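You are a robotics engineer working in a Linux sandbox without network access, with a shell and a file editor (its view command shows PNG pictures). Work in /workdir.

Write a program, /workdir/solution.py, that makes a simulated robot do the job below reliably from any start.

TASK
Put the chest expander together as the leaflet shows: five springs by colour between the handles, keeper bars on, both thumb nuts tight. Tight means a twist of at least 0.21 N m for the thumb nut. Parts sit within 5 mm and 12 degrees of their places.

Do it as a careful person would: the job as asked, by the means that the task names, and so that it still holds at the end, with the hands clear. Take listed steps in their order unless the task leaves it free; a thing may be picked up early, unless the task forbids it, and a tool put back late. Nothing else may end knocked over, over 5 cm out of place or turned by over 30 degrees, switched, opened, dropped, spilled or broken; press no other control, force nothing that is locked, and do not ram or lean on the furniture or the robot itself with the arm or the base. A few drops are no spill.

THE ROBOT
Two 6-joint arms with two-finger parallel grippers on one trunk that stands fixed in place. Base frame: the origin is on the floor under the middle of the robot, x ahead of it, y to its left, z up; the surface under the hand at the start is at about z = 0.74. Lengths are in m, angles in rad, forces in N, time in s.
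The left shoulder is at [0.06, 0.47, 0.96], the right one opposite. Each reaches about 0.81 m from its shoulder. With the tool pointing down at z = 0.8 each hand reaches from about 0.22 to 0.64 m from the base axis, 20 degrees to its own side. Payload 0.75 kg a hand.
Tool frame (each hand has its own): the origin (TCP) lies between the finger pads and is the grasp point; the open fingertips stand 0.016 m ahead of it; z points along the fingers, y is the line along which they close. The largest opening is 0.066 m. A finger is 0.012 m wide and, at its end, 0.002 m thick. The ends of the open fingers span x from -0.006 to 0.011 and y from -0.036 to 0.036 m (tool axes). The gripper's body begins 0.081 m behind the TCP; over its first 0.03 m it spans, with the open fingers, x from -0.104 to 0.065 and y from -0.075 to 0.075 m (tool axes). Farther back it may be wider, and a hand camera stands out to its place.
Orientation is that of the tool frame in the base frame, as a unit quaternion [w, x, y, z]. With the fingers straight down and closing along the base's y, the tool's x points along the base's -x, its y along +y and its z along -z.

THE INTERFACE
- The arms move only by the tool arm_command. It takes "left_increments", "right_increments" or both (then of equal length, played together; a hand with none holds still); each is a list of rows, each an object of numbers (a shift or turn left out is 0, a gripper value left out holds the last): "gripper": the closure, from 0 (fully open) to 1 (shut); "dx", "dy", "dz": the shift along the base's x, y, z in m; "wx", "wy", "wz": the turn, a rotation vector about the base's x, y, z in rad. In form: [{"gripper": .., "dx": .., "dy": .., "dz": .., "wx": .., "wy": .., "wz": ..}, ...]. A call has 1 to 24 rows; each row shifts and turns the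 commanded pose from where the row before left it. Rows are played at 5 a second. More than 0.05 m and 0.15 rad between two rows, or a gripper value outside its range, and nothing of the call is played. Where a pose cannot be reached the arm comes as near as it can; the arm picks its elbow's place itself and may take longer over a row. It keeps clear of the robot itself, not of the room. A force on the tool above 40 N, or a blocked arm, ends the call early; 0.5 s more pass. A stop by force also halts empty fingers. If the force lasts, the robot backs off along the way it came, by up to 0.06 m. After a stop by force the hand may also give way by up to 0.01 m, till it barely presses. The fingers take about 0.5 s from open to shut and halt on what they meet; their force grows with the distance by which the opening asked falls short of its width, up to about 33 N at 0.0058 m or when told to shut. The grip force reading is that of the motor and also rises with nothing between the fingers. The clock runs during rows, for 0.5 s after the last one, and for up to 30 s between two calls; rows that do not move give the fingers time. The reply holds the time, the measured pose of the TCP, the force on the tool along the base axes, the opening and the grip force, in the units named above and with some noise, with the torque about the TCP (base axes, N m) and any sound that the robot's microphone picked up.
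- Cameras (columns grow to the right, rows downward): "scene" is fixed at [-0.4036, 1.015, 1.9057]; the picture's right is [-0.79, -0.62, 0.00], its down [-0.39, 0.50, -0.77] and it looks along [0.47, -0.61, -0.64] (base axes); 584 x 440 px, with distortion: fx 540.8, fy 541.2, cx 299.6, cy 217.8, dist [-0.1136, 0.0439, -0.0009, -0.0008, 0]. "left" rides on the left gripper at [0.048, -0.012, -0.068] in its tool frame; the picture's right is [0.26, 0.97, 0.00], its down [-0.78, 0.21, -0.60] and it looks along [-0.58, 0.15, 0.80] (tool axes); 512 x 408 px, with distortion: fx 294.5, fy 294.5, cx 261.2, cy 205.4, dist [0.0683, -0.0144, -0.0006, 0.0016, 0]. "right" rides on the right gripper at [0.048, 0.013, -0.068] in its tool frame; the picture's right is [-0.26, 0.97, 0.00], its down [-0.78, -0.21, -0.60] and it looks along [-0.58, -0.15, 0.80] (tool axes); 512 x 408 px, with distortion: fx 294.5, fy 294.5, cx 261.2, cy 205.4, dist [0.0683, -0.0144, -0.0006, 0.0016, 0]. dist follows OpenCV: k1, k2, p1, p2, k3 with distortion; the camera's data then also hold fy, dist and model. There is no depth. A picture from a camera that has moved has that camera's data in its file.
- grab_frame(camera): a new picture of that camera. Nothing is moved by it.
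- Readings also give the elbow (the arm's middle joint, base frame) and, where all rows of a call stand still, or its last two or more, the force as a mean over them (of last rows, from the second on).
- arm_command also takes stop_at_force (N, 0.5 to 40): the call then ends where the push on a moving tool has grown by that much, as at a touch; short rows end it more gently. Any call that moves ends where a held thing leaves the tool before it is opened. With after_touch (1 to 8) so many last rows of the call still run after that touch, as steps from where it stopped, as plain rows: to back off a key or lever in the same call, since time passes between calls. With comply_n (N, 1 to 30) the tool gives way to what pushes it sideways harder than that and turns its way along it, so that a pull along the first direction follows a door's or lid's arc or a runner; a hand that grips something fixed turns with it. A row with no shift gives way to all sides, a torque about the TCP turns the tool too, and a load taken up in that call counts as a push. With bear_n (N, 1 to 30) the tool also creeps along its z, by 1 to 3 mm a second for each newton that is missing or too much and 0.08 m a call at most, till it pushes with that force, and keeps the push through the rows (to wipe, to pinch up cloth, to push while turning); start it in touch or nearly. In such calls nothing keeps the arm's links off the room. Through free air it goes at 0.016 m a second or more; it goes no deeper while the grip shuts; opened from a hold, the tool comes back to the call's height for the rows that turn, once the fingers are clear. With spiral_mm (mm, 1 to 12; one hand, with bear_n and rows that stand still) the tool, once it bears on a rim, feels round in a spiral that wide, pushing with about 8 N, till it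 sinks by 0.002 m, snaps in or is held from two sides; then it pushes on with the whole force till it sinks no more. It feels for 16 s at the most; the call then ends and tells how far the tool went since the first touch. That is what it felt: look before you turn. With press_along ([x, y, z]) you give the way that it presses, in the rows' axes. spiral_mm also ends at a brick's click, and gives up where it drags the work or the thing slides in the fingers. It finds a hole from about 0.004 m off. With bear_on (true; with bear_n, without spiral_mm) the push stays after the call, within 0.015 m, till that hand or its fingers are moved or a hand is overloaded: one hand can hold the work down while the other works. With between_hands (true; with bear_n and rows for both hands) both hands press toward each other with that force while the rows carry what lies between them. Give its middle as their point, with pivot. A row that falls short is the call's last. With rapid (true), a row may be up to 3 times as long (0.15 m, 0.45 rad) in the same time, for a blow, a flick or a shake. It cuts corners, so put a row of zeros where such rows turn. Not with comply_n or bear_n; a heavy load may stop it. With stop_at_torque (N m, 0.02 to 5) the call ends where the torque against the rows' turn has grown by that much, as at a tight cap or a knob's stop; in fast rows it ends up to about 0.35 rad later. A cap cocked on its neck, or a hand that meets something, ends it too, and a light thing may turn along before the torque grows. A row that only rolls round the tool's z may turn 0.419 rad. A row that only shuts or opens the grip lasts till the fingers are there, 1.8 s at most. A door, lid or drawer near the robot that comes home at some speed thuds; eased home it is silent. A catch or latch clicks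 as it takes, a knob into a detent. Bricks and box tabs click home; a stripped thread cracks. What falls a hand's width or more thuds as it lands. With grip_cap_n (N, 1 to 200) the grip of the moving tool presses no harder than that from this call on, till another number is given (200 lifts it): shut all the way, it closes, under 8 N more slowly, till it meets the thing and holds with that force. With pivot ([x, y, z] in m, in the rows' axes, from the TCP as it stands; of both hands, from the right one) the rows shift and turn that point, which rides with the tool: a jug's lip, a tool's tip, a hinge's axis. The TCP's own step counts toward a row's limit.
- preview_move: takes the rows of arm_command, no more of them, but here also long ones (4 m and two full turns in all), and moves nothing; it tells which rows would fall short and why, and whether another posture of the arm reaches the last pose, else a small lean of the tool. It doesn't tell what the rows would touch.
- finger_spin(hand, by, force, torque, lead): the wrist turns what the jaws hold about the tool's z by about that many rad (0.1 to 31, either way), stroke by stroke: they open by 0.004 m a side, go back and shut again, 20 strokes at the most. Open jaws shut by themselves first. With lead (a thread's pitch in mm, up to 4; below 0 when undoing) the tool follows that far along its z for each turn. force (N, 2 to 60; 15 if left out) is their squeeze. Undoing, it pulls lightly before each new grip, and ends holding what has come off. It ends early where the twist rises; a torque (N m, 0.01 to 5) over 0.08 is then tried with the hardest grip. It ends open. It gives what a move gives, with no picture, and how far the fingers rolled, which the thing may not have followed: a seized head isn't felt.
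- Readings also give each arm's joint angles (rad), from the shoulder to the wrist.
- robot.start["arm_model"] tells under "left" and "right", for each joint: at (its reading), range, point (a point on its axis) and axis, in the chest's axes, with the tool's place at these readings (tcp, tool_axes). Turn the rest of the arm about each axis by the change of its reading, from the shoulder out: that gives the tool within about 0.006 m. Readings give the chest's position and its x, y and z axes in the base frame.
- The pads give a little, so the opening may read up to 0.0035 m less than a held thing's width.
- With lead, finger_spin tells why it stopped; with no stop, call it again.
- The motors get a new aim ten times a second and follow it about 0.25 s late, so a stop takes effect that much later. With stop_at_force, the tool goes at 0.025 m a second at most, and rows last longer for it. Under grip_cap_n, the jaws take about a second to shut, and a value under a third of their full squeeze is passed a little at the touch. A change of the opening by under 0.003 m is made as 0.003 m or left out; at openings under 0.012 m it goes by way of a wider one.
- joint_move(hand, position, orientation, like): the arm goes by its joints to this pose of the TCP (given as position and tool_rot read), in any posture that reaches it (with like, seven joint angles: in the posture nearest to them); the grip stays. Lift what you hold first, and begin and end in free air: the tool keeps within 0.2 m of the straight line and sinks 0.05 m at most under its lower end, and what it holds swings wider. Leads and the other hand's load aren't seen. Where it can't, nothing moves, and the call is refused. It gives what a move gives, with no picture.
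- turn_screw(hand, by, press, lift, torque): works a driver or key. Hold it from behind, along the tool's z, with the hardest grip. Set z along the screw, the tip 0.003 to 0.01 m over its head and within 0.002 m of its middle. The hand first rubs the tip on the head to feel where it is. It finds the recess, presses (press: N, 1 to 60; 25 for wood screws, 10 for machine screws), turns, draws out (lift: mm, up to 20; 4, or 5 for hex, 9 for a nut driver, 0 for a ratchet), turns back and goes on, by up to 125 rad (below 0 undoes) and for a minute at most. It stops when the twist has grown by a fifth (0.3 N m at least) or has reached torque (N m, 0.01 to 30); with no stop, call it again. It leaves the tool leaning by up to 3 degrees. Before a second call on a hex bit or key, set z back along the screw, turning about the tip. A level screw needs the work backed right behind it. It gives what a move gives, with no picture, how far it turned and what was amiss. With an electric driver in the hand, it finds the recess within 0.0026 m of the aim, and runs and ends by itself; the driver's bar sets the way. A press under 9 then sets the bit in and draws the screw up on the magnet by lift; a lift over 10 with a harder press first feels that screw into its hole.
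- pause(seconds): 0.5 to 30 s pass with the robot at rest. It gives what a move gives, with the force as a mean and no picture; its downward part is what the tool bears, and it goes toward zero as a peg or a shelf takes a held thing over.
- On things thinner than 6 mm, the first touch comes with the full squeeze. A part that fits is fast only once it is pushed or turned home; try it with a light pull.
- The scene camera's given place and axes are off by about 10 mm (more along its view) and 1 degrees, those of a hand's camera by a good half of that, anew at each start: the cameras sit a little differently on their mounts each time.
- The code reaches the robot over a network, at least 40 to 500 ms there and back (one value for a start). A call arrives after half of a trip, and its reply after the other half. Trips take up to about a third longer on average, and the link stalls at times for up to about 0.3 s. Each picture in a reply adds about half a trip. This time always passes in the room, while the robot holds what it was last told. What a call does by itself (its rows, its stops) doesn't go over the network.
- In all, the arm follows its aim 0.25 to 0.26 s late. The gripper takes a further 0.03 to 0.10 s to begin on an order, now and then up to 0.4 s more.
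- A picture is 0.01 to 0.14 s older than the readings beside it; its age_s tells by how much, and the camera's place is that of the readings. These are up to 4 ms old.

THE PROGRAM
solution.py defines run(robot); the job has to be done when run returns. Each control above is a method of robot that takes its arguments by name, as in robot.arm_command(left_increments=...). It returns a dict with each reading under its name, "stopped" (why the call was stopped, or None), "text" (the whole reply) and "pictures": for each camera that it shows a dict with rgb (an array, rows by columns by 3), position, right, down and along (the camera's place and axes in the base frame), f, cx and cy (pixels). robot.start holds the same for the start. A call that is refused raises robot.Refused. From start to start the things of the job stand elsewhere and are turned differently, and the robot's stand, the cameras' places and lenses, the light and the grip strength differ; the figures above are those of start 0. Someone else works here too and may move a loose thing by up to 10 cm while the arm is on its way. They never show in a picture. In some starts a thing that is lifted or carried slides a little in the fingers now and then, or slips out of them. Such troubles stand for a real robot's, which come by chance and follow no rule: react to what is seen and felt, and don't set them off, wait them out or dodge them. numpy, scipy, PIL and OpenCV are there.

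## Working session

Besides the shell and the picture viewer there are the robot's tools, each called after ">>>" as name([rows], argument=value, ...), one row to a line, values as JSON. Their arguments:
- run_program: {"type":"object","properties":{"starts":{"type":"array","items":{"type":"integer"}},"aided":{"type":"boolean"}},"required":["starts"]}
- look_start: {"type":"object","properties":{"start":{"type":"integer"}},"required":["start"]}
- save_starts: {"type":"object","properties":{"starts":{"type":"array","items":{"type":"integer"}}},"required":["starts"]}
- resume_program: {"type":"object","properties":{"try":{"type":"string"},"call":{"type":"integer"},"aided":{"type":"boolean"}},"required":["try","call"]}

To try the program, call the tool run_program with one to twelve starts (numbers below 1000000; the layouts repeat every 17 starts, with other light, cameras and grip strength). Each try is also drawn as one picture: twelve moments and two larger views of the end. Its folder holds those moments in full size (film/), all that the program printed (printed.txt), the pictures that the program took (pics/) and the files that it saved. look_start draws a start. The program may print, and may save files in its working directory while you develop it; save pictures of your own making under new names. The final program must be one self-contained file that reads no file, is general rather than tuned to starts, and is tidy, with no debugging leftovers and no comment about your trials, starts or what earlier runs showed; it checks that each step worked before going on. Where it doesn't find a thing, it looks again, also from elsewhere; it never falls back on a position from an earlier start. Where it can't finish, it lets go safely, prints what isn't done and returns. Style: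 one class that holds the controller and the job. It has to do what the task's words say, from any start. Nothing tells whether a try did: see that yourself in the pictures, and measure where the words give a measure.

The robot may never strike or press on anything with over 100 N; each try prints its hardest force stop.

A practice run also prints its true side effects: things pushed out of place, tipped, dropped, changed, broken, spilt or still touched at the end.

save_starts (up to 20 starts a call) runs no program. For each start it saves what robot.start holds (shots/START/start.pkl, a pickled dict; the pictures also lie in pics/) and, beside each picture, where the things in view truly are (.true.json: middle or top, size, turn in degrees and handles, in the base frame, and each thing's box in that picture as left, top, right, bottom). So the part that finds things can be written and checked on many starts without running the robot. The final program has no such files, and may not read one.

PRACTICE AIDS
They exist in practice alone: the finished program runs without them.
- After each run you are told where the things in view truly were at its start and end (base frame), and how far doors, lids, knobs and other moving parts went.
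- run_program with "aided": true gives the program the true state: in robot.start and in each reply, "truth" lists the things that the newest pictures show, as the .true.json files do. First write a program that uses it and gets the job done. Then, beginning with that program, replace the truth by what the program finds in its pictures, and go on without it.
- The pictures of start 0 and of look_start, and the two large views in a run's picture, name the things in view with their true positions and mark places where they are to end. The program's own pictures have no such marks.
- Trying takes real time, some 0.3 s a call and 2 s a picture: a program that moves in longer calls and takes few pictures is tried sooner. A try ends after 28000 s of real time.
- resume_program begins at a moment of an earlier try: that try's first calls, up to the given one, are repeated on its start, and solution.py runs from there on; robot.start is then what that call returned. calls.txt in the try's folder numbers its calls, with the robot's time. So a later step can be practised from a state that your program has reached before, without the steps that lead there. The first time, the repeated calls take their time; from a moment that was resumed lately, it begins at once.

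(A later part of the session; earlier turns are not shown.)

>>> run_program(starts=[313,314,315,316,317,318,319,320,321,322,323,324])

```text
start 313: the program ran to its end; ended at 2051 s after 1451 calls; force stops 0; side effects: none; picture: runs/043_start313/film.png
truly, at the start (base frame, m): expander handle middle [0.458, 0.232, 0.756], turned -78.0 degrees; expander handle middle [0.368, 0.4, 0.764], turned 86.0 degrees; yellow expander spring middle [0.452, -0.236, 0.759], turned 5.0 degrees; blue expander spring middle [0.448, -0.194, 0.759], turned 5.0 degrees; red expander spring middle [0.462, -0.362, 0.759], turned 5.0 degrees; blue expander spring middle [0.458, -0.32, 0.759], turned 5.0 degrees; yellow expander spring middle [0.455, -0.278, 0.759], turned 5.0 degrees; keeper bar middle [0.491, 0.426, 0.752], turned -4.0 degrees; keeper bar middle [0.546, 0.422, 0.752], turned -4.0 degrees; thumb nut middle [0.32, 0.508, 0.755], turned 6.0 degrees; thumb nut middle [0.411, 0.504, 0.755], turned -94.0 degrees; expander parts board middle [0.431, 0.431, 0.744], turned -94.0 degrees; expander leaflet middle [0.727, 0.132, 0.873], turned -95.0 degrees; expander spring board middle [0.455, -0.278, 0.749], turned -85.0 degrees
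truly, at the end (base frame, m): expander handle middle [0.321, 0.227, 0.757], turned -92.0 degrees; expander handle middle [0.311, -0.099, 0.756], turned 88.0 degrees; yellow expander spring middle [0.26, 0.064, 0.751], turned 88.0 degrees; blue expander spring middle [0.344, 0.061, 0.751], turned 88.0 degrees; red expander spring middle [0.316, 0.063, 0.751], turned 88.0 degrees; blue expander spring middle [0.288, 0.063, 0.751], turned 88.0 degrees; yellow expander spring middle [0.372, 0.06, 0.751], turned 88.0 degrees; keeper bar middle [0.312, -0.056, 0.757], turned 88.0 degrees; keeper bar middle [0.319, 0.184, 0.757], turned 88.0 degrees; thumb nut middle [0.313, -0.056, 0.769], turned -72.0 degrees; thumb nut middle [0.319, 0.184, 0.769], turned -60.0 degrees; expander parts board middle [0.431, 0.431, 0.744], turned -94.0 degrees; expander spring board middle [0.455, -0.278, 0.749], turned -85.0 degrees
Next: the first handle
Next: the second handle
Next: the second handle
Next: fetching the right keeper bar
Next: fetching the right keeper bar
Next: fetching the right thumb nut
Next: fetching the right thumb nut
Next: spring 3 (red spring)
Next: spring 2 (blue spring)
Next: spring 4 (blue spring)
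Next: spring 1 (yellow spring)
Next: spring 5 (yellow spring)
Next: the left keeper bar
Next: the right keeper bar
Next: putting on the left thumb nut
Trouble: stopped in row 13 (left hand): the held thing left the tool; the commanded pose is now the measured one
Next: turning up the left thumb nut
Next: turning up the left thumb nut
Next: putting on the left thumb nut
Trouble: the left hand cannot reach [0.32 0.19 0.8 ]
Next: putting on the left thumb nut
Next: running down the left thumb nut
Next: tightening the left thumb nut
Trouble: the expander is out of square
Next: tightening the left thumb nut
The left thumb nut has taken a twist of 0.36 N m.
Next: putting on the right thumb nut
Next: running down the right thumb nut
Next: tightening the right thumb nut
The right thumb nut has taken a twist of 0.36 N m.
The chest expander is put together.

start 314: the program ran to its end; ended at 2183 s after 1305 calls; force stops 0; side effects: none; picture: runs/043_start314/film.png
truly, at the start (base frame, m): expander handle middle [0.532, 0.216, 0.756], turned -57.0 degrees; expander handle middle [0.447, 0.396, 0.764], turned 113.0 degrees; yellow expander spring middle [0.554, -0.237, 0.759], turned 9.0 degrees; blue expander spring middle [0.547, -0.195, 0.759], turned 9.0 degrees; red expander spring middle [0.573, -0.361, 0.759], turned 9.0 degrees; blue expander spring middle [0.567, -0.32, 0.759], turned 9.0 degrees; yellow expander spring middle [0.56, -0.278, 0.759], turned 9.0 degrees; keeper bar middle [0.59, 0.43, 0.752], turned 0.0 degrees; keeper bar middle [0.645, 0.43, 0.752], turned 0.0 degrees; thumb nut middle [0.43, 0.519, 0.755], turned 127.0 degrees; thumb nut middle [0.505, 0.502, 0.755], turned -90.0 degrees; expander spring board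 middle [0.56, -0.278, 0.749], turned -81.0 degrees; expander parts board middle [0.53, 0.43, 0.744], turned -90.0 degrees
truly, at the end (base frame, m): expander handle middle [0.408, 0.223, 0.757], turned -92.0 degrees; expander handle middle [0.395, -0.102, 0.756], turned 88.0 degrees; yellow expander spring middle [0.457, 0.057, 0.751], turned 88.0 degrees; blue expander spring middle [0.429, 0.058, 0.751], turned 88.0 degrees; red expander spring middle [0.401, 0.059, 0.751], turned 88.0 degrees; blue expander spring middle [0.373, 0.06, 0.751], turned 88.0 degrees; yellow expander spring middle [0.345, 0.061, 0.751], turned 88.0 degrees; keeper bar middle [0.396, -0.06, 0.757], turned 88.0 degrees; keeper bar middle [0.406, 0.18, 0.757], turned 88.0 degrees; thumb nut middle [0.396, -0.059, 0.769], turned 13.0 degrees; thumb nut middle [0.406, 0.18, 0.769], turned -148.0 degrees; expander parts board middle [0.53, 0.43, 0.744], turned -90.0 degrees; expander spring board middle [0.56, -0.278, 0.749], turned -81.0 degrees; massage ball middle [0.105, -0.735, 0.776], turned 90.0 degrees; massage ball middle [0.036, -0.666, 0.776], turned 90.0 degrees
Next: the first handle
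Next: the second handle
Next: the second handle
Next: fetching the right keeper bar
Trouble: it is not where it was
Next: fetching the right keeper bar
Next: fetching the right keeper bar
Next: fetching the right thumb nut
Next: fetching the right thumb nut
Next: spring 3 (red spring)
Next: spring 2 (blue spring)
Next: spring 4 (blue spring)
Next: spring 1 (yellow spring)
Next: spring 5 (yellow spring)
Next: the left keeper bar
Next: the right keeper bar
Next: putting on the left thumb nut
Next: running down the left thumb nut
Next: tightening the left thumb nut
Trouble: the expander is out of square
Next: tightening the left thumb nut
The left thumb nut has taken a twist of 0.37 N m.
Next: putting on the right thumb nut
Next: running down the right thumb nut
Next: tightening the right thumb nut
The right thumb nut has taken a twist of 0.37 N m.
The chest expander is put together.

start 315: the program ran to its end; ended at 2355 s after 1437 calls; force stops 0; side effects: none; picture: runs/043_start315/film.png
truly, at the start (base frame, m): expander handle middle [0.489, 0.065, 0.756], turned -89.0 degrees; expander handle middle [0.412, 0.246, 0.764], turned 89.0 degrees; yellow expander spring middle [0.469, -0.375, 0.759], turned -5.0 degrees; blue expander spring middle [0.472, -0.333, 0.759], turned -5.0 degrees; red expander spring middle [0.457, -0.501, 0.759], turned -5.0 degrees; blue expander spring middle [0.461, -0.459, 0.759], turned -5.0 degrees; yellow expander spring middle [0.465, -0.417, 0.759], turned -5.0 degrees; keeper bar middle [0.532, 0.279, 0.752], turned -1.0 degrees; keeper bar middle [0.587, 0.279, 0.752], turned -1.0 degrees; thumb nut middle [0.373, 0.353, 0.755], turned -91.0 degrees; thumb nut middle [0.448, 0.352, 0.755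], turned -91.0 degrees; expander parts board middle [0.472, 0.28, 0.744], turned -91.0 degrees; expander spring board middle [0.465, -0.417, 0.749], turned -95.0 degrees
truly, at the end (base frame, m): expander handle middle [0.359, 0.088, 0.757], turned -91.0 degrees; expander handle middle [0.356, -0.238, 0.756], turned 89.0 degrees; yellow expander spring middle [0.413, -0.078, 0.751], turned 90.0 degrees; blue expander spring middle [0.385, -0.077, 0.751], turned 90.0 degrees; red expander spring middle [0.357, -0.077, 0.751], turned 90.0 degrees; blue expander spring middle [0.329, -0.076, 0.751], turned 90.0 degrees; yellow expander spring middle [0.301, -0.076, 0.751], turned 90.0 degrees; keeper bar middle [0.356, -0.196, 0.757], turned -91.0 degrees; keeper bar middle [0.358, 0.044, 0.757], turned 89.0 degrees; thumb nut middle [0.356, -0.195, 0.769], turned 167.0 degrees; thumb nut middle [0.358, 0.045, 0.769], turned -156.0 degrees; expander spring board middle [0.465, -0.417, 0.749], turned -95.0 degrees; expander parts board middle [0.472, 0.28, 0.744], turned -91.0 degrees
Next: the first handle
Next: the second handle
Next: the second handle
Next: fetching the right keeper bar
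Next: fetching the right keeper bar
Next: fetching the right thumb nut
Next: fetching the right thumb nut
Next: spring 3 (red spring)
Next: spring 2 (blue spring)
Next: spring 4 (blue spring)
Next: spring 1 (yellow spring)
Next: spring 5 (yellow spring)
Next: the left keeper bar
Next: the right keeper bar
Trouble: stopped in row 4 (right hand): the held thing left the tool; the commanded pose is now the measured one
Next: laying the right keeper bar flat
Next: laying the right keeper bar flat
Next: the right keeper bar
Trouble: stopped in row 4 (right hand): the held thing left the tool; the commanded pose is now the measured one
Next: the right keeper bar
Next: putting on the left thumb nut
Next: running down the left thumb nut
Next: tightening the left thumb nut
Trouble: the expander is out of square
Next: tightening the left thumb nut
The left thumb nut has taken a twist of 0.38 N m.
Next: putting on the right thumb nut
Next: running down the right thumb nut
Next: tightening the right thumb nut
The right thumb nut has taken a twist of 0.37 N m.
The chest expander is put together.

start 316: the program ran to its end; ended at 2146 s after 1245 calls; force stops 0; side effects: none; picture: runs/043_start316/film.png
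truly, at the start (base frame, m): expander handle middle [0.49, 0.227, 0.756], turned -83.0 degrees; expander handle middle [0.465, 0.4, 0.764], turned 95.0 degrees; yellow expander spring middle [0.541, -0.232, 0.759], turned -17.0 degrees; blue expander spring middle [0.554, -0.192, 0.759], turned -17.0 degrees; red expander spring middle [0.505, -0.353, 0.759], turned -17.0 degrees; blue expander spring middle [0.517, -0.313, 0.759], turned -17.0 degrees; yellow expander spring middle [0.529, -0.273, 0.759], turned -17.0 degrees; keeper bar middle [0.581, 0.446, 0.752], turned 5.0 degrees; keeper bar middle [0.636, 0.451, 0.752], turned 5.0 degrees; thumb nut middle [0.415, 0.502, 0.755], turned -85.0 degrees; thumb nut middle [0.484, 0.519, 0.755], turned 35.0 degrees; expander parts board middle [0.522, 0.44, 0.744], turned -85.0 degrees
truly, at the end (base frame, m): expander handle middle [0.412, 0.254, 0.757], turned -92.0 degrees; expander handle middle [0.397, -0.071, 0.756], turned 87.0 degrees; yellow expander spring middle [0.349, 0.092, 0.751], turned 87.0 degrees; blue expander spring middle [0.377, 0.091, 0.751], turned 87.0 degrees; red expander spring middle [0.404, 0.09, 0.751], turned 87.0 degrees; blue expander spring middle [0.433, 0.089, 0.751], turned 87.0 degrees; yellow expander spring middle [0.46, 0.087, 0.751], turned 87.0 degrees; keeper bar middle [0.399, -0.029, 0.757], turned -93.0 degrees; keeper bar middle [0.41, 0.211, 0.757], turned 88.0 degrees; thumb nut middle [0.399, -0.028, 0.769], turned -172.0 degrees; thumb nut middle [0.41, 0.211, 0.769], turned -162.0 degrees; expander parts board middle [0.522, 0.44, 0.744], turned -85.0 degrees; expander spring board middle [0.529, -0.273, 0.749], turned -107.0 degrees; massage ball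 middle [0.105, -0.735, 0.776], turned 90.0 degrees
Next: the first handle
Next: the second handle
Next: the second handle
Next: fetching the right keeper bar
Next: fetching the right keeper bar
Next: fetching the right keeper bar
Next: fetching the right thumb nut
Next: fetching the right thumb nut
Next: spring 3 (red spring)
Next: spring 2 (blue spring)
Next: spring 4 (blue spring)
Next: spring 1 (yellow spring)
Next: spring 5 (yellow spring)
Next: the left keeper bar
Next: the right keeper bar
Next: putting on the left thumb nut
Next: running down the left thumb nut
Next: tightening the left thumb nut
The left thumb nut has taken a twist of 0.40 N m.
Next: putting on the right thumb nut
Next: running down the right thumb nut
Next: tightening the right thumb nut
The right thumb nut has taken a twist of 0.37 N m.
The chest expander is put together.

start 317: the program ran to its end; ended at 1614 s after 1175 calls; force stops 0; side effects: none; picture: runs/043_start317/film.png
truly, at the start (base frame, m): expander handle middle [0.572, 0.19, 0.756], turned -96.0 degrees; expander handle middle [0.545, 0.358, 0.764], turned 4.0 degrees; yellow expander spring middle [0.64, -0.274, 0.759], turned 1.0 degrees; blue expander spring middle [0.639, -0.232, 0.759], turned 1.0 degrees; red expander spring middle [0.643, -0.4, 0.759], turned 1.0 degrees; blue expander spring middle [0.642, -0.358, 0.759], turned 1.0 degrees; yellow expander spring middle [0.641, -0.316, 0.759], turned 1.0 degrees; keeper bar middle [0.647, 0.399, 0.752], turned 3.0 degrees; keeper bar middle [0.702, 0.402, 0.752], turned 3.0 degrees; thumb nut middle [0.484, 0.462, 0.755], turned -87.0 degrees; thumb nut middle [0.558, 0.466, 0.755], turned -87.0 degrees; massage ball middle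 [0.155, -0.785, 0.776], turned 90.0 degrees; felt tray middle [0.12, -0.75, 0.755], turned 90.0 degrees; massage ball middle [0.086, -0.716, 0.776], turned 90.0 degrees
truly, at the end (base frame, m): expander handle middle [0.455, 0.187, 0.756], turned -90.0 degrees; expander handle middle [0.456, -0.139, 0.756], turned 90.0 degrees; yellow expander spring middle [0.511, 0.023, 0.751], turned 90.0 degrees; blue expander spring middle [0.483, 0.023, 0.751], turned 90.0 degrees; red expander spring middle [0.455, 0.022, 0.751], turned 90.0 degrees; blue expander spring middle [0.427, 0.022, 0.751], turned 90.0 degrees; yellow expander spring middle [0.399, 0.022, 0.751], turned 90.0 degrees; keeper bar middle [0.456, -0.097, 0.757], turned -90.0 degrees; keeper bar middle [0.455, 0.144, 0.757], turned 89.0 degrees; thumb nut middle [0.456, -0.096, 0.769], turned -173.0 degrees; thumb nut middle [0.455, 0.144, 0.769], turned -136.0 degrees; expander parts board middle [0.587, 0.396, 0.744], turned -87.0 degrees; expander spring board middle [0.641, -0.316, 0.749], turned -89.0 degrees; massage ball middle [0.086, -0.716, 0.776], turned 90.0 degrees
Next: the first handle
Next: the second handle
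Next: the second handle
Next: fetching the right keeper bar
Next: fetching the right keeper bar
Next: fetching the right thumb nut
Trouble: it is not where it was
Next: fetching the right thumb nut
Next: fetching the right thumb nut
Next: fetching the left keeper bar
Next: spring 3 (red spring)
Next: spring 2 (blue spring)
Next: spring 4 (blue spring)
Next: spring 1 (yellow spring)
Next: spring 5 (yellow spring)
Next: the left keeper bar
Next: the right keeper bar
Next: putting on the left thumb nut
Next: running down the left thumb nut
Next: tightening the left thumb nut
The left thumb nut has taken a twist of 0.36 N m.
Next: putting on the right thumb nut
Next: running down the right thumb nut
Next: tightening the right thumb nut
The right thumb nut has taken a twist of 0.38 N m.
The chest expander is put together.

start 318: the program ran to its end; ended at 3595 s after 2421 calls; force stops 0; side effects: none; picture: runs/043_start318/film.png
truly, at the start (base frame, m): expander handle middle [0.415, 0.074, 0.756], turned -81.0 degrees; expander handle middle [0.376, 0.237, 0.764], turned -1.0 degrees; yellow expander spring middle [0.437, -0.373, 0.759], turned -15.0 degrees; blue expander spring middle [0.448, -0.333, 0.759], turned -15.0 degrees; red expander spring middle [0.394, -0.506, 0.759], turned 165.0 degrees; blue expander spring middle [0.415, -0.454, 0.759], turned -15.0 degrees; yellow expander spring middle [0.426, -0.414, 0.759], turned -15.0 degrees; keeper bar middle [0.499, 0.276, 0.752], turned 0.0 degrees; keeper bar middle [0.554, 0.276, 0.752], turned 0.0 degrees; thumb nut middle [0.338, 0.346, 0.755], turned -90.0 degrees; thumb nut middle [0.413, 0.347, 0.755], turned -90.0 degrees; expander spring board middle [0.426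, -0.414, 0.749], turned -105.0 degrees; expander parts board middle [0.439, 0.275, 0.744], turned -90.0 degrees
truly, at the end (base frame, m): expander handle middle [0.422, 0.102, 0.756], turned -90.0 degrees; expander handle middle [0.42, -0.224, 0.756], turned 89.0 degrees; yellow expander spring middle [0.477, -0.063, 0.751], turned 90.0 degrees; blue expander spring middle [0.449, -0.063, 0.751], turned 90.0 degrees; red expander spring middle [0.422, -0.063, 0.751], turned -90.0 degrees; blue expander spring middle [0.394, -0.063, 0.751], turned 90.0 degrees; yellow expander spring middle [0.365, -0.061, 0.751], turned 90.0 degrees; keeper bar middle [0.42, -0.182, 0.757], turned -91.0 degrees; keeper bar middle [0.45, 0.058, 0.757], turned 90.0 degrees; thumb nut middle [0.421, -0.181, 0.769], turned 159.0 degrees; thumb nut middle [0.422, 0.059, 0.769], turned -155.0 degrees; expander spring board middle [0.426, -0.414, 0.749], turned -105.0 degrees; expander parts board middle [0.439, 0.275, 0.744], turned -90.0 degrees
Next: the first handle
Trouble: it has been moved
Next: the first handle
Next: the second handle
Next: the second handle
Trouble: it has been moved
Next: the second handle
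Next: fetching the right keeper bar
Next: fetching the right keeper bar
Trouble: it has been moved
Next: fetching the right keeper bar
Next: fetching the right thumb nut
Next: fetching the right thumb nut
Trouble: it has been moved
Next: the second handle
Next: fetching the right thumb nut
Next: spring 3 (red spring)
Next: the first handle
Trouble: it has been moved
Next: the first handle
Next: the first handle
Trouble: it has been moved
Next: the second handle
Next: spring 3 (red spring)
Next: the first handle
Trouble: it has been moved
Next: the second handle
Next: spring 3 (red spring)
Next: the first handle
Trouble: it has been moved
Next: the first handle
Next: the first handle
Trouble: it has been moved
Next: the second handle
Next: spring 3 (red spring)
Next: the first handle
Trouble: it has been moved
Next: spring 3 (red spring)
Next: the first handle
Trouble: it has been moved
Next: the second handle
Next: spring 3 (red spring)
Trouble: it does not go on
Next: spring 3 (red spring)
Next: the first handle
Trouble: it has been moved
Next: the second handle
Next: spring 3 (red spring)
Trouble: the handles have shifted
Next: the first handle
Next: the first handle
Trouble: it has been moved
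Next: the second handle
Next: spring 3 (red spring)
Trouble: the handles have shifted
Next: the second handle
Next: spring 3 (red spring)
Next: spring 2 (blue spring)
Next: spring 4 (blue spring)
Next: spring 1 (yellow spring)
Next: spring 5 (yellow spring)
Next: the left keeper bar
Next: the right keeper bar
Next: putting on the left thumb nut
Trouble: it has been moved
Next: putting on the left thumb nut
Next: running down the left thumb nut
Next: tightening the left thumb nut
The left thumb nut has taken a twist of 0.35 N m.
Next: putting on the right thumb nut
Next: running down the right thumb nut
Next: tightening the right thumb nut
The right thumb nut has taken a twist of 0.44 N m.
The chest expander is put together.

start 319: the program ran to its end; ended at 1783 s after 1301 calls; force stops 5, the hardest at 44 N; side effects: exp keeper0 is still touched; exp nut0 is still touched; picture: runs/043_start319/film.png
truly, at the start (base frame, m): expander handle middle [0.555, 0.175, 0.756], turned -97.0 degrees; expander handle middle [0.52, 0.345, 0.764], turned 90.0 degrees; yellow expander spring middle [0.597, -0.282, 0.759], turned 1.0 degrees; blue expander spring middle [0.597, -0.24, 0.759], turned 1.0 degrees; red expander spring middle [0.6, -0.408, 0.759], turned 1.0 degrees; blue expander spring middle [0.599, -0.366, 0.759], turned 1.0 degrees; yellow expander spring middle [0.598, -0.324, 0.759], turned 1.0 degrees; keeper bar middle [0.64, 0.38, 0.752], turned 0.0 degrees; keeper bar middle [0.695, 0.38, 0.752], turned 0.0 degrees; thumb nut middle [0.48, 0.452, 0.755], turned -90.0 degrees; thumb nut middle [0.546, 0.462, 0.755], turned 145.0 degrees; expander parts board middle [0.58, 0.38, 0.744], turned -90.0 degrees; expander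 spring board middle [0.598, -0.324, 0.749], turned -89.0 degrees
truly, at the end (base frame, m): expander handle middle [0.545, -0.352, 0.787], turned -152.0 degrees; expander handle middle [0.331, -0.467, 1.007], turned 27.0 degrees; yellow expander spring middle [0.463, -0.46, 0.897], turned 29.0 degrees; blue expander spring middle [0.448, -0.436, 0.896], turned 28.0 degrees; red expander spring middle [0.435, -0.412, 0.894], turned 29.0 degrees; blue expander spring middle [0.42, -0.388, 0.893], turned 29.0 degrees; yellow expander spring middle [0.406, -0.364, 0.892], turned 29.0 degrees; keeper bar middle [0.36, -0.452, 0.979], turned -154.0 degrees; keeper bar middle [0.517, -0.367, 0.817], turned 27.0 degrees; thumb nut middle [0.367, -0.447, 0.988], turned 117.0 degrees; thumb nut middle [0.524, -0.362, 0.826], turned -33.0 degrees; expander spring board middle [0.424, -0.415, 0.749], turned -117.0 degrees; expander parts board middle [0.58, 0.38, 0.744], turned -90.0 degrees
Next: the first handle
Next: the second handle
Next: the second handle
Next: fetching the right keeper bar
Next: fetching the right keeper bar
Next: fetching the right thumb nut
Next: fetching the right thumb nut
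Next: fetching the left keeper bar
Next: spring 3 (red spring)
Trouble: stopped in row 4 (right hand): the held thing left the tool; the commanded pose is now the measured one
Next: spring 3 (red spring)
Next: spring 2 (blue spring)
Next: spring 4 (blue spring)
Next: spring 1 (yellow spring)
Next: spring 5 (yellow spring)
Next: the left keeper bar
Next: the right keeper bar
Next: putting on the left thumb nut
Next: running down the left thumb nut
Next: tightening the left thumb nut
The left thumb nut has taken a twist of 0.35 N m.
Next: putting on the right thumb nut
Next: running down the right thumb nut
Trouble: it is not on its stud
Next: putting on the right thumb nut
Trouble: a handle cannot be made out
Trouble: it has slipped out
Trouble: stopped in row 1 (right hand): the held thing left the tool; the commanded pose is now the measured one
Next: putting on the right thumb nut
Trouble: a thumb nut cannot be made out
Next: putting on the right thumb nut
Trouble: a handle cannot be made out
Trouble: stopped in row 12 (right hand): the held thing left the tool; the commanded pose is now the measured one
Next: fetching the right thumb nut
Trouble: stopped in row 1 (right hand): the force on the tool passed its limit at 40 N (the readings are from after the stop); the commanded pose is now the measured one
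Trouble: stopped in row 2 (right hand): the force on the tool passed its limit at 40 N (the readings are from after the stop); the commanded pose is now the measured one
Trouble: stopped in row 3 (right hand): the force on the tool passed its limit at 40 N (the readings are from after the stop); the commanded pose is now the measured one
Trouble: stopped in row 2 (right hand): the force on the tool passed its limit at 44 N (the readings are from after the stop); the commanded pose is now the measured one
Trouble: stopped in row 2 (right hand): the force on the tool passed its limit at 40 N (the readings are from after the stop); the commanded pose is now the measured one
Not done: fetching the right thumb nut, putting on the right thumb nut, running down the right thumb nut, tightening the right thumb nut

start 320: the program ran to its end; ended at 1528 s after 1145 calls; force stops 0; side effects: none; picture: runs/043_start320/film.png
truly, at the start (base frame, m): expander handle middle [0.492, 0.221, 0.756], turned -148.0 degrees; expander handle middle [0.42, 0.395, 0.764], turned 90.0 degrees; yellow expander spring middle [0.488, -0.23, 0.759], turned -13.0 degrees; blue expander spring middle [0.498, -0.189, 0.759], turned -13.0 degrees; red expander spring middle [0.458, -0.353, 0.759], turned -13.0 degrees; blue expander spring middle [0.468, -0.312, 0.759], turned -13.0 degrees; yellow expander spring middle [0.478, -0.271, 0.759], turned -13.0 degrees; keeper bar middle [0.54, 0.43, 0.752], turned 0.0 degrees; keeper bar middle [0.604, 0.44, 0.752], turned -158.0 degrees; thumb nut middle [0.38, 0.502, 0.755], turned -90.0 degrees; thumb nut middle [0.455, 0.502, 0.755], turned -90.0 degrees; expander spring board middle [0.478, -0.271, 0.749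], turned -103.0 degrees; expander parts board middle [0.48, 0.43, 0.744], turned -90.0 degrees; expander leaflet middle [0.767, 0.103, 0.873], turned -89.0 degrees
truly, at the end (base frame, m): expander handle middle [0.368, 0.251, 0.756], turned -93.0 degrees; expander handle middle [0.352, -0.074, 0.756], turned 88.0 degrees; yellow expander spring middle [0.416, 0.085, 0.751], turned 87.0 degrees; blue expander spring middle [0.332, 0.088, 0.751], turned 87.0 degrees; red expander spring middle [0.359, 0.087, 0.751], turned 87.0 degrees; blue expander spring middle [0.388, 0.086, 0.751], turned 87.0 degrees; yellow expander spring middle [0.304, 0.089, 0.751], turned 87.0 degrees; keeper bar middle [0.354, -0.032, 0.757], turned 88.0 degrees; keeper bar middle [0.365, 0.207, 0.757], turned -93.0 degrees; thumb nut middle [0.353, -0.031, 0.769], turned 179.0 degrees; thumb nut middle [0.366, 0.208, 0.769], turned -154.0 degrees; expander parts board middle [0.48, 0.43, 0.744], turned -90.0 degrees; expander spring board middle [0.478, -0.271, 0.749], turned -103.0 degrees
Next: the first handle
Next: the second handle
Next: the second handle
Next: fetching the right keeper bar
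Next: fetching the right keeper bar
Next: fetching the right thumb nut
Trouble: it is not where it was
Next: fetching the right thumb nut
Next: fetching the right thumb nut
Next: spring 3 (red spring)
Next: spring 2 (blue spring)
Next: spring 4 (blue spring)
Next: spring 1 (yellow spring)
Next: spring 5 (yellow spring)
Next: the left keeper bar
Next: the right keeper bar
Next: putting on the left thumb nut
Next: running down the left thumb nut
Next: tightening the left thumb nut
The left thumb nut has taken a twist of 0.43 N m.
Next: putting on the right thumb nut
Next: running down the right thumb nut
Next: tightening the right thumb nut
The right thumb nut has taken a twist of 0.37 N m.
The chest expander is put together.

start 321: the program ran to its end; ended at 1707 s after 1227 calls; force stops 0; side effects: none; picture: runs/043_start321/film.png
truly, at the start (base frame, m): expander handle middle [0.435, 0.221, 0.756], turned -93.0 degrees; expander handle middle [0.428, 0.405, 0.764], turned 86.0 degrees; yellow expander spring middle [0.494, -0.234, 0.759], turned -20.0 degrees; blue expander spring middle [0.508, -0.195, 0.759], turned -20.0 degrees; red expander spring middle [0.452, -0.353, 0.759], turned -20.0 degrees; blue expander spring middle [0.466, -0.314, 0.759], turned -20.0 degrees; yellow expander spring middle [0.48, -0.274, 0.759], turned -20.0 degrees; keeper bar middle [0.55, 0.432, 0.752], turned -4.0 degrees; keeper bar middle [0.605, 0.428, 0.752], turned -4.0 degrees; thumb nut middle [0.395, 0.514, 0.755], turned -94.0 degrees; thumb nut middle [0.47, 0.509, 0.755], turned -94.0 degrees; expander parts board middle [0.49, 0.435, 0.744], turned -94.0 degrees; expander spring board middle [0.48, -0.274, 0.749], turned -110.0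 degrees
truly, at the end (base frame, m): expander handle middle [0.365, 0.26, 0.757], turned -92.0 degrees; expander handle middle [0.351, -0.066, 0.756], turned 88.0 degrees; yellow expander spring middle [0.302, 0.098, 0.751], turned 88.0 degrees; blue expander spring middle [0.386, 0.094, 0.751], turned 88.0 degrees; red expander spring middle [0.358, 0.095, 0.751], turned 88.0 degrees; blue expander spring middle [0.33, 0.096, 0.751], turned 88.0 degrees; yellow expander spring middle [0.414, 0.093, 0.751], turned 88.0 degrees; keeper bar middle [0.353, -0.023, 0.757], turned 88.0 degrees; keeper bar middle [0.363, 0.216, 0.757], turned 88.0 degrees; thumb nut middle [0.353, -0.023, 0.769], turned 105.0 degrees; thumb nut middle [0.363, 0.217, 0.769], turned -159.0 degrees; expander parts board middle [0.49, 0.435, 0.744], turned -94.0 degrees; expander spring board middle [0.48, -0.274, 0.749], turned -110.0 degrees
Next: the first handle
Next: the second handle
Next: the second handle
Trouble: it has been moved
Next: the second handle
Next: fetching the right keeper bar
Next: fetching the right keeper bar
Next: fetching the right thumb nut
Next: fetching the right thumb nut
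Next: spring 3 (red spring)
Next: spring 2 (blue spring)
Next: spring 4 (blue spring)
Next: spring 1 (yellow spring)
Next: spring 5 (yellow spring)
Next: the left keeper bar
Next: the right keeper bar
Next: putting on the left thumb nut
Next: running down the left thumb nut
Next: tightening the left thumb nut
The left thumb nut has taken a twist of 0.36 N m.
Next: putting on the right thumb nut
Next: running down the right thumb nut
Next: tightening the right thumb nut
The right thumb nut has taken a twist of 0.36 N m.
The chest expander is put together.

start 322: the program ran to its end; ended at 1628 s after 1215 calls; force stops 0; side effects: none; picture: runs/043_start322/film.png
truly, at the start (base frame, m): expander handle middle [0.561, 0.233, 0.756], turned -99.0 degrees; expander handle middle [0.476, 0.414, 0.764], turned 87.0 degrees; yellow expander spring middle [0.562, -0.226, 0.759], turned -12.0 degrees; blue expander spring middle [0.57, -0.185, 0.759], turned -12.0 degrees; red expander spring middle [0.536, -0.35, 0.759], turned -12.0 degrees; blue expander spring middle [0.545, -0.308, 0.759], turned -12.0 degrees; yellow expander spring middle [0.553, -0.267, 0.759], turned -12.0 degrees; keeper bar middle [0.598, 0.443, 0.752], turned -3.0 degrees; keeper bar middle [0.652, 0.44, 0.752], turned -3.0 degrees; thumb nut middle [0.434, 0.517, 0.755], turned 53.0 degrees; thumb nut middle [0.516, 0.519, 0.755], turned -93.0 degrees; expander spring board middle [0.553, -0.267, 0.749], turned -102.0 degrees; expander parts board middle [0.538, 0.446, 0.744], turned -93.0 degrees
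truly, at the end (base frame, m): expander handle middle [0.42, 0.256, 0.757], turned -94.0 degrees; expander handle middle [0.396, -0.069, 0.756], turned 86.0 degrees; yellow expander spring middle [0.464, 0.088, 0.751], turned 86.0 degrees; blue expander spring middle [0.436, 0.09, 0.751], turned 86.0 degrees; red expander spring middle [0.408, 0.092, 0.751], turned 86.0 degrees; blue expander spring middle [0.38, 0.094, 0.751], turned 86.0 degrees; yellow expander spring middle [0.352, 0.096, 0.751], turned 86.0 degrees; keeper bar middle [0.399, -0.027, 0.757], turned -95.0 degrees; keeper bar middle [0.417, 0.212, 0.757], turned 86.0 degrees; thumb nut middle [0.399, -0.026, 0.769], turned -39.0 degrees; thumb nut middle [0.417, 0.213, 0.769], turned -156.0 degrees; expander parts board middle [0.538, 0.446, 0.744], turned -93.0 degrees; expander spring board middle [0.553, -0.267, 0.749], turned -102.0 degrees
Next: the first handle
Next: the second handle
Trouble: it has been moved
Next: the second handle
Next: the second handle
Next: fetching the right keeper bar
Next: fetching the right keeper bar
Next: fetching the right thumb nut
Next: fetching the right thumb nut
Next: spring 3 (red spring)
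Next: spring 2 (blue spring)
Next: spring 4 (blue spring)
Next: spring 1 (yellow spring)
Next: spring 5 (yellow spring)
Next: the left keeper bar
Next: the right keeper bar
Next: putting on the left thumb nut
Next: running down the left thumb nut
Next: tightening the left thumb nut
The left thumb nut has taken a twist of 0.41 N m.
Next: putting on the right thumb nut
Next: running down the right thumb nut
Next: tightening the right thumb nut
The right thumb nut has taken a twist of 0.37 N m.
The chest expander is put together.

start 323: the program ran to its end; ended at 1927 s after 1202 calls; force stops 0; side effects: none; picture: runs/043_start323/film.png
truly, at the start (base frame, m): expander handle middle [0.5, 0.074, 0.756], turned -95.0 degrees; expander handle middle [0.44, 0.247, 0.764], turned 82.0 degrees; yellow expander spring middle [0.476, -0.382, 0.759], turned -8.0 degrees; blue expander spring middle [0.482, -0.341, 0.759], turned -8.0 degrees; red expander spring middle [0.458, -0.507, 0.759], turned -8.0 degrees; blue expander spring middle [0.464, -0.465, 0.759], turned -8.0 degrees; yellow expander spring middle [0.47, -0.424, 0.759], turned -8.0 degrees; keeper bar middle [0.548, 0.274, 0.752], turned -4.0 degrees; keeper bar middle [0.603, 0.271, 0.752], turned -4.0 degrees; thumb nut middle [0.394, 0.358, 0.755], turned -94.0 degrees; thumb nut middle [0.475, 0.368, 0.755], turned -136.0 degrees; expander parts board middle [0.488, 0.279, 0.744], turned -94.0 degrees; expander spring board middle [0.47, -0.424, 0.749], turned -98.0 degrees
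truly, at the end (base frame, m): expander handle middle [0.373, 0.104, 0.757], turned -92.0 degrees; expander handle middle [0.365, -0.222, 0.756], turned 88.0 degrees; yellow expander spring middle [0.426, -0.062, 0.751], turned 89.0 degrees; blue expander spring middle [0.398, -0.061, 0.751], turned 88.0 degrees; red expander spring middle [0.37, -0.06, 0.751], turned 89.0 degrees; blue expander spring middle [0.342, -0.059, 0.751], turned 89.0 degrees; yellow expander spring middle [0.314, -0.059, 0.751], turned 89.0 degrees; keeper bar middle [0.366, -0.179, 0.757], turned 88.0 degrees; keeper bar middle [0.373, 0.061, 0.757], turned 88.0 degrees; thumb nut middle [0.367, -0.179, 0.769], turned 162.0 degrees; thumb nut middle [0.372, 0.061, 0.769], turned 126.0 degrees; expander spring board middle [0.47, -0.424, 0.749], turned -98.0 degrees; expander parts board middle [0.488, 0.279, 0.744], turned -94.0 degrees
Next: the first handle
Next: the second handle
Next: the second handle
Trouble: it has been moved
Next: the second handle
Next: fetching the right keeper bar
Next: fetching the right keeper bar
Next: fetching the right thumb nut
Next: fetching the right thumb nut
Next: spring 3 (red spring)
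Next: spring 2 (blue spring)
Next: spring 4 (blue spring)
Next: spring 1 (yellow spring)
Next: spring 5 (yellow spring)
Next: the left keeper bar
Next: the right keeper bar
Next: putting on the left thumb nut
Next: running down the left thumb nut
Next: tightening the left thumb nut
The left thumb nut has taken a twist of 0.36 N m.
Next: putting on the right thumb nut
Next: running down the right thumb nut
Next: tightening the right thumb nut
The right thumb nut has taken a twist of 0.42 N m.
The chest expander is put together.

start 324: the program ran to its end; ended at 1721 s after 1294 calls; force stops 0; side effects: none; picture: runs/043_start324/film.png
truly, at the start (base frame, m): expander handle middle [0.56, 0.216, 0.756], turned -99.0 degrees; expander handle middle [0.47, 0.398, 0.764], turned 89.0 degrees; yellow expander spring middle [0.524, -0.228, 0.759], turned 0.0 degrees; blue expander spring middle [0.524, -0.186, 0.759], turned 0.0 degrees; red expander spring middle [0.524, -0.354, 0.759], turned 0.0 degrees; blue expander spring middle [0.524, -0.312, 0.759], turned 0.0 degrees; yellow expander spring middle [0.524, -0.27, 0.759], turned 0.0 degrees; keeper bar middle [0.59, 0.431, 0.752], turned -1.0 degrees; keeper bar middle [0.645, 0.43, 0.752], turned -1.0 degrees; thumb nut middle [0.444, 0.504, 0.755], turned 43.0 degrees; thumb nut middle [0.496, 0.499, 0.755], turned -58.0 degrees; expander spring board middle [0.524, -0.27, 0.749], turned -90.0 degrees; expander parts board middle [0.53, 0.432, 0.744], turned -91.0 degrees
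truly, at the end (base frame, m): expander handle middle [0.404, 0.231, 0.757], turned -91.0 degrees; expander handle middle [0.398, -0.095, 0.756], turned 89.0 degrees; yellow expander spring middle [0.457, 0.065, 0.751], turned 89.0 degrees; blue expander spring middle [0.428, 0.066, 0.751], turned 89.0 degrees; red expander spring middle [0.401, 0.066, 0.751], turned 89.0 degrees; blue expander spring middle [0.373, 0.067, 0.751], turned 89.0 degrees; yellow expander spring middle [0.345, 0.067, 0.751], turned 89.0 degrees; keeper bar middle [0.398, -0.053, 0.757], turned -91.0 degrees; keeper bar middle [0.403, 0.188, 0.757], turned 88.0 degrees; thumb nut middle [0.399, -0.052, 0.769], turned -35.0 degrees; thumb nut middle [0.403, 0.188, 0.769], turned -115.0 degrees; expander parts board middle [0.53, 0.432, 0.744], turned -91.0 degrees; expander spring board middle [0.524, -0.27, 0.749], turned -90.0 degrees; massage ball middle [0.105, -0.735, 0.776], turned 90.0 degrees
Next: the first handle
Next: the second handle
Next: the second handle
Next: fetching the right keeper bar
Next: fetching the right keeper bar
Next: fetching the right thumb nut
Next: fetching the right thumb nut
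Next: spring 3 (red spring)
Next: the second handle
Next: spring 2 (blue spring)
Next: spring 4 (blue spring)
Next: spring 1 (yellow spring)
Next: spring 5 (yellow spring)
Next: the left keeper bar
Next: the right keeper bar
Next: putting on the left thumb nut
Next: running down the left thumb nut
Next: tightening the left thumb nut
The left thumb nut has taken a twist of 0.36 N m.
Next: putting on the right thumb nut
Next: running down the right thumb nut
Next: tightening the right thumb nut
The right thumb nut has taken a twist of 0.43 N m.
The chest expander is put together.
```

```bash
cd /workdir; ls runs | tail -15; wc -l src/*.py solution.py; cat runs/043_start318/printed.txt; echo; cat runs/043_start319/printed.txt
```

```text
042_start310
042_start311
042_start312
043_start313
043_start314
043_start315
043_start316
043_start317
043_start318
043_start319
043_start320
043_start321
043_start322
043_start323
043_start324
   531 src/a_geom.py
   414 src/b_filter.py
   183 src/c_motion.py
   111 src/d_survey.py
   300 src/e_handle.py
   595 src/f_job.py
    11 src/x1.py
     5 src/x10.py
    13 src/x11.py
    36 src/x12.py
     7 src/x13.py
    25 src/x14.py
    25 src/x15.py
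    12 src/x2.py
    17 src/x3.py
     5 src/x4.py
     7 src/x5.py
    38 src/x6.py
    36 src/x7.py
    17 src/x8.py
    20 src/x9.py
   101 src/z_dev.py
  2108 solution.py
  4617 total
Next: the first handle
Trouble: it has been moved
Next: the first handle
Next: the second handle
Next: the second handle
Trouble: it has been moved
Next: the second handle
Next: fetching the right keeper bar
Next: fetching the right keeper bar
Trouble: it has been moved
Next: fetching the right keeper bar
Next: fetching the right thumb nut
Next: fetching the right thumb nut
Trouble: it has been moved
Next: the second handle
Next: fetching the right thumb nut
Next: spring 3 (red spring)
Next: the first handle
Trouble: it has been moved
Next: the first handle
Next: the first handle
Trouble: it has been moved
Next: the second handle
Next: spring 3 (red spring)
Next: the first handle
Trouble: it has been moved
Next: the second handle
Next: spring 3 (red spring)
Next: the first handle
Trouble: it has been moved
Next: the first handle
Next: the first handle
Trouble: it has been moved
Next: the second handle
Next: spring 3 (red spring)
Next: the first handle
Trouble: it has been moved
Next: spring 3 (red spring)
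Next: the first handle
Trouble: it has been moved
Next: the second handle
Next: spring 3 (red spring)
Trouble: it does not go on
Next: spring 3 (red spring)
Next: the first handle
Trouble: it has been moved
Next: the second handle
Next: spring 3 (red spring)
Trouble: the handles have shifted
Next: the first handle
Next: the first handle
Trouble: it has been moved
Next: the second handle
Next: spring 3 (red spring)
Trouble: the handles have shifted
Next: the second handle
Next: spring 3 (red spring)
Next: spring 2 (blue spring)
Next: spring 4 (blue spring)
Next: spring 1 (yellow spring)
Next: spring 5 (yellow spring)
Next: the left keeper bar
Next: the right keeper bar
Next: putting on the left thumb nut
Trouble: it has been moved
Next: putting on the left thumb nut
Next: running down the left thumb nut
Next: tightening the left thumb nut
The left thumb nut has taken a twist of 0.35 N m.
Next: putting on the right thumb nut
Next: running down the right thumb nut
Next: tightening the right thumb nut
The right thumb nut has taken a twist of 0.44 N m.
The chest expander is put together.

Next: the first handle
Next: the second handle
Next: the second handle
Next: fetching the right keeper bar
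Next: fetching the right keeper bar
Next: fetching the right thumb nut
Next: fetching the right thumb nut
Next: fetching the left keeper bar
Next: spring 3 (red spring)
Trouble: stopped in row 4 (right hand): the held thing left the tool; the commanded pose is now the measured one
Next: spring 3 (red spring)
Next: spring 2 (blue spring)
Next: spring 4 (blue spring)
Next: spring 1 (yellow spring)
Next: spring 5 (yellow spring)
Next: the left keeper bar
Next: the right keeper bar
Next: putting on the left thumb nut
Next: running down the left thumb nut
Next: tightening the left thumb nut
The left thumb nut has taken a twist of 0.35 N m.
Next: putting on the right thumb nut
Next: running down the right thumb nut
Trouble: it is not on its stud
Next: putting on the right thumb nut
Trouble: a handle cannot be made out
Trouble: it has slipped out
Trouble: stopped in row 1 (right hand): the held thing left the tool; the commanded pose is now the measured one
Next: putting on the right thumb nut
Trouble: a thumb nut cannot be made out
Next: putting on the right thumb nut
Trouble: a handle cannot be made out
Trouble: stopped in row 12 (right hand): the held thing left the tool; the commanded pose is now the measured one
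Next: fetching the right thumb nut
Trouble: stopped in row 1 (right hand): the force on the tool passed its limit at 40 N (the readings are from after the stop); the commanded pose is now the measured one
Trouble: stopped in row 2 (right hand): the force on the tool passed its limit at 40 N (the readings are from after the stop); the commanded pose is now the measured one
Trouble: stopped in row 3 (right hand): the force on the tool passed its limit at 40 N (the readings are from after the stop); the commanded pose is now the measured one
Trouble: stopped in row 2 (right hand): the force on the tool passed its limit at 44 N (the readings are from after the stop); the commanded pose is now the measured one
Trouble: stopped in row 2 (right hand): the force on the tool passed its limit at 40 N (the readings are from after the stop); the commanded pose is now the measured one
Not done: fetching the right thumb nut, putting on the right thumb nut, running down the right thumb nut, tightening the right thumb nut
```

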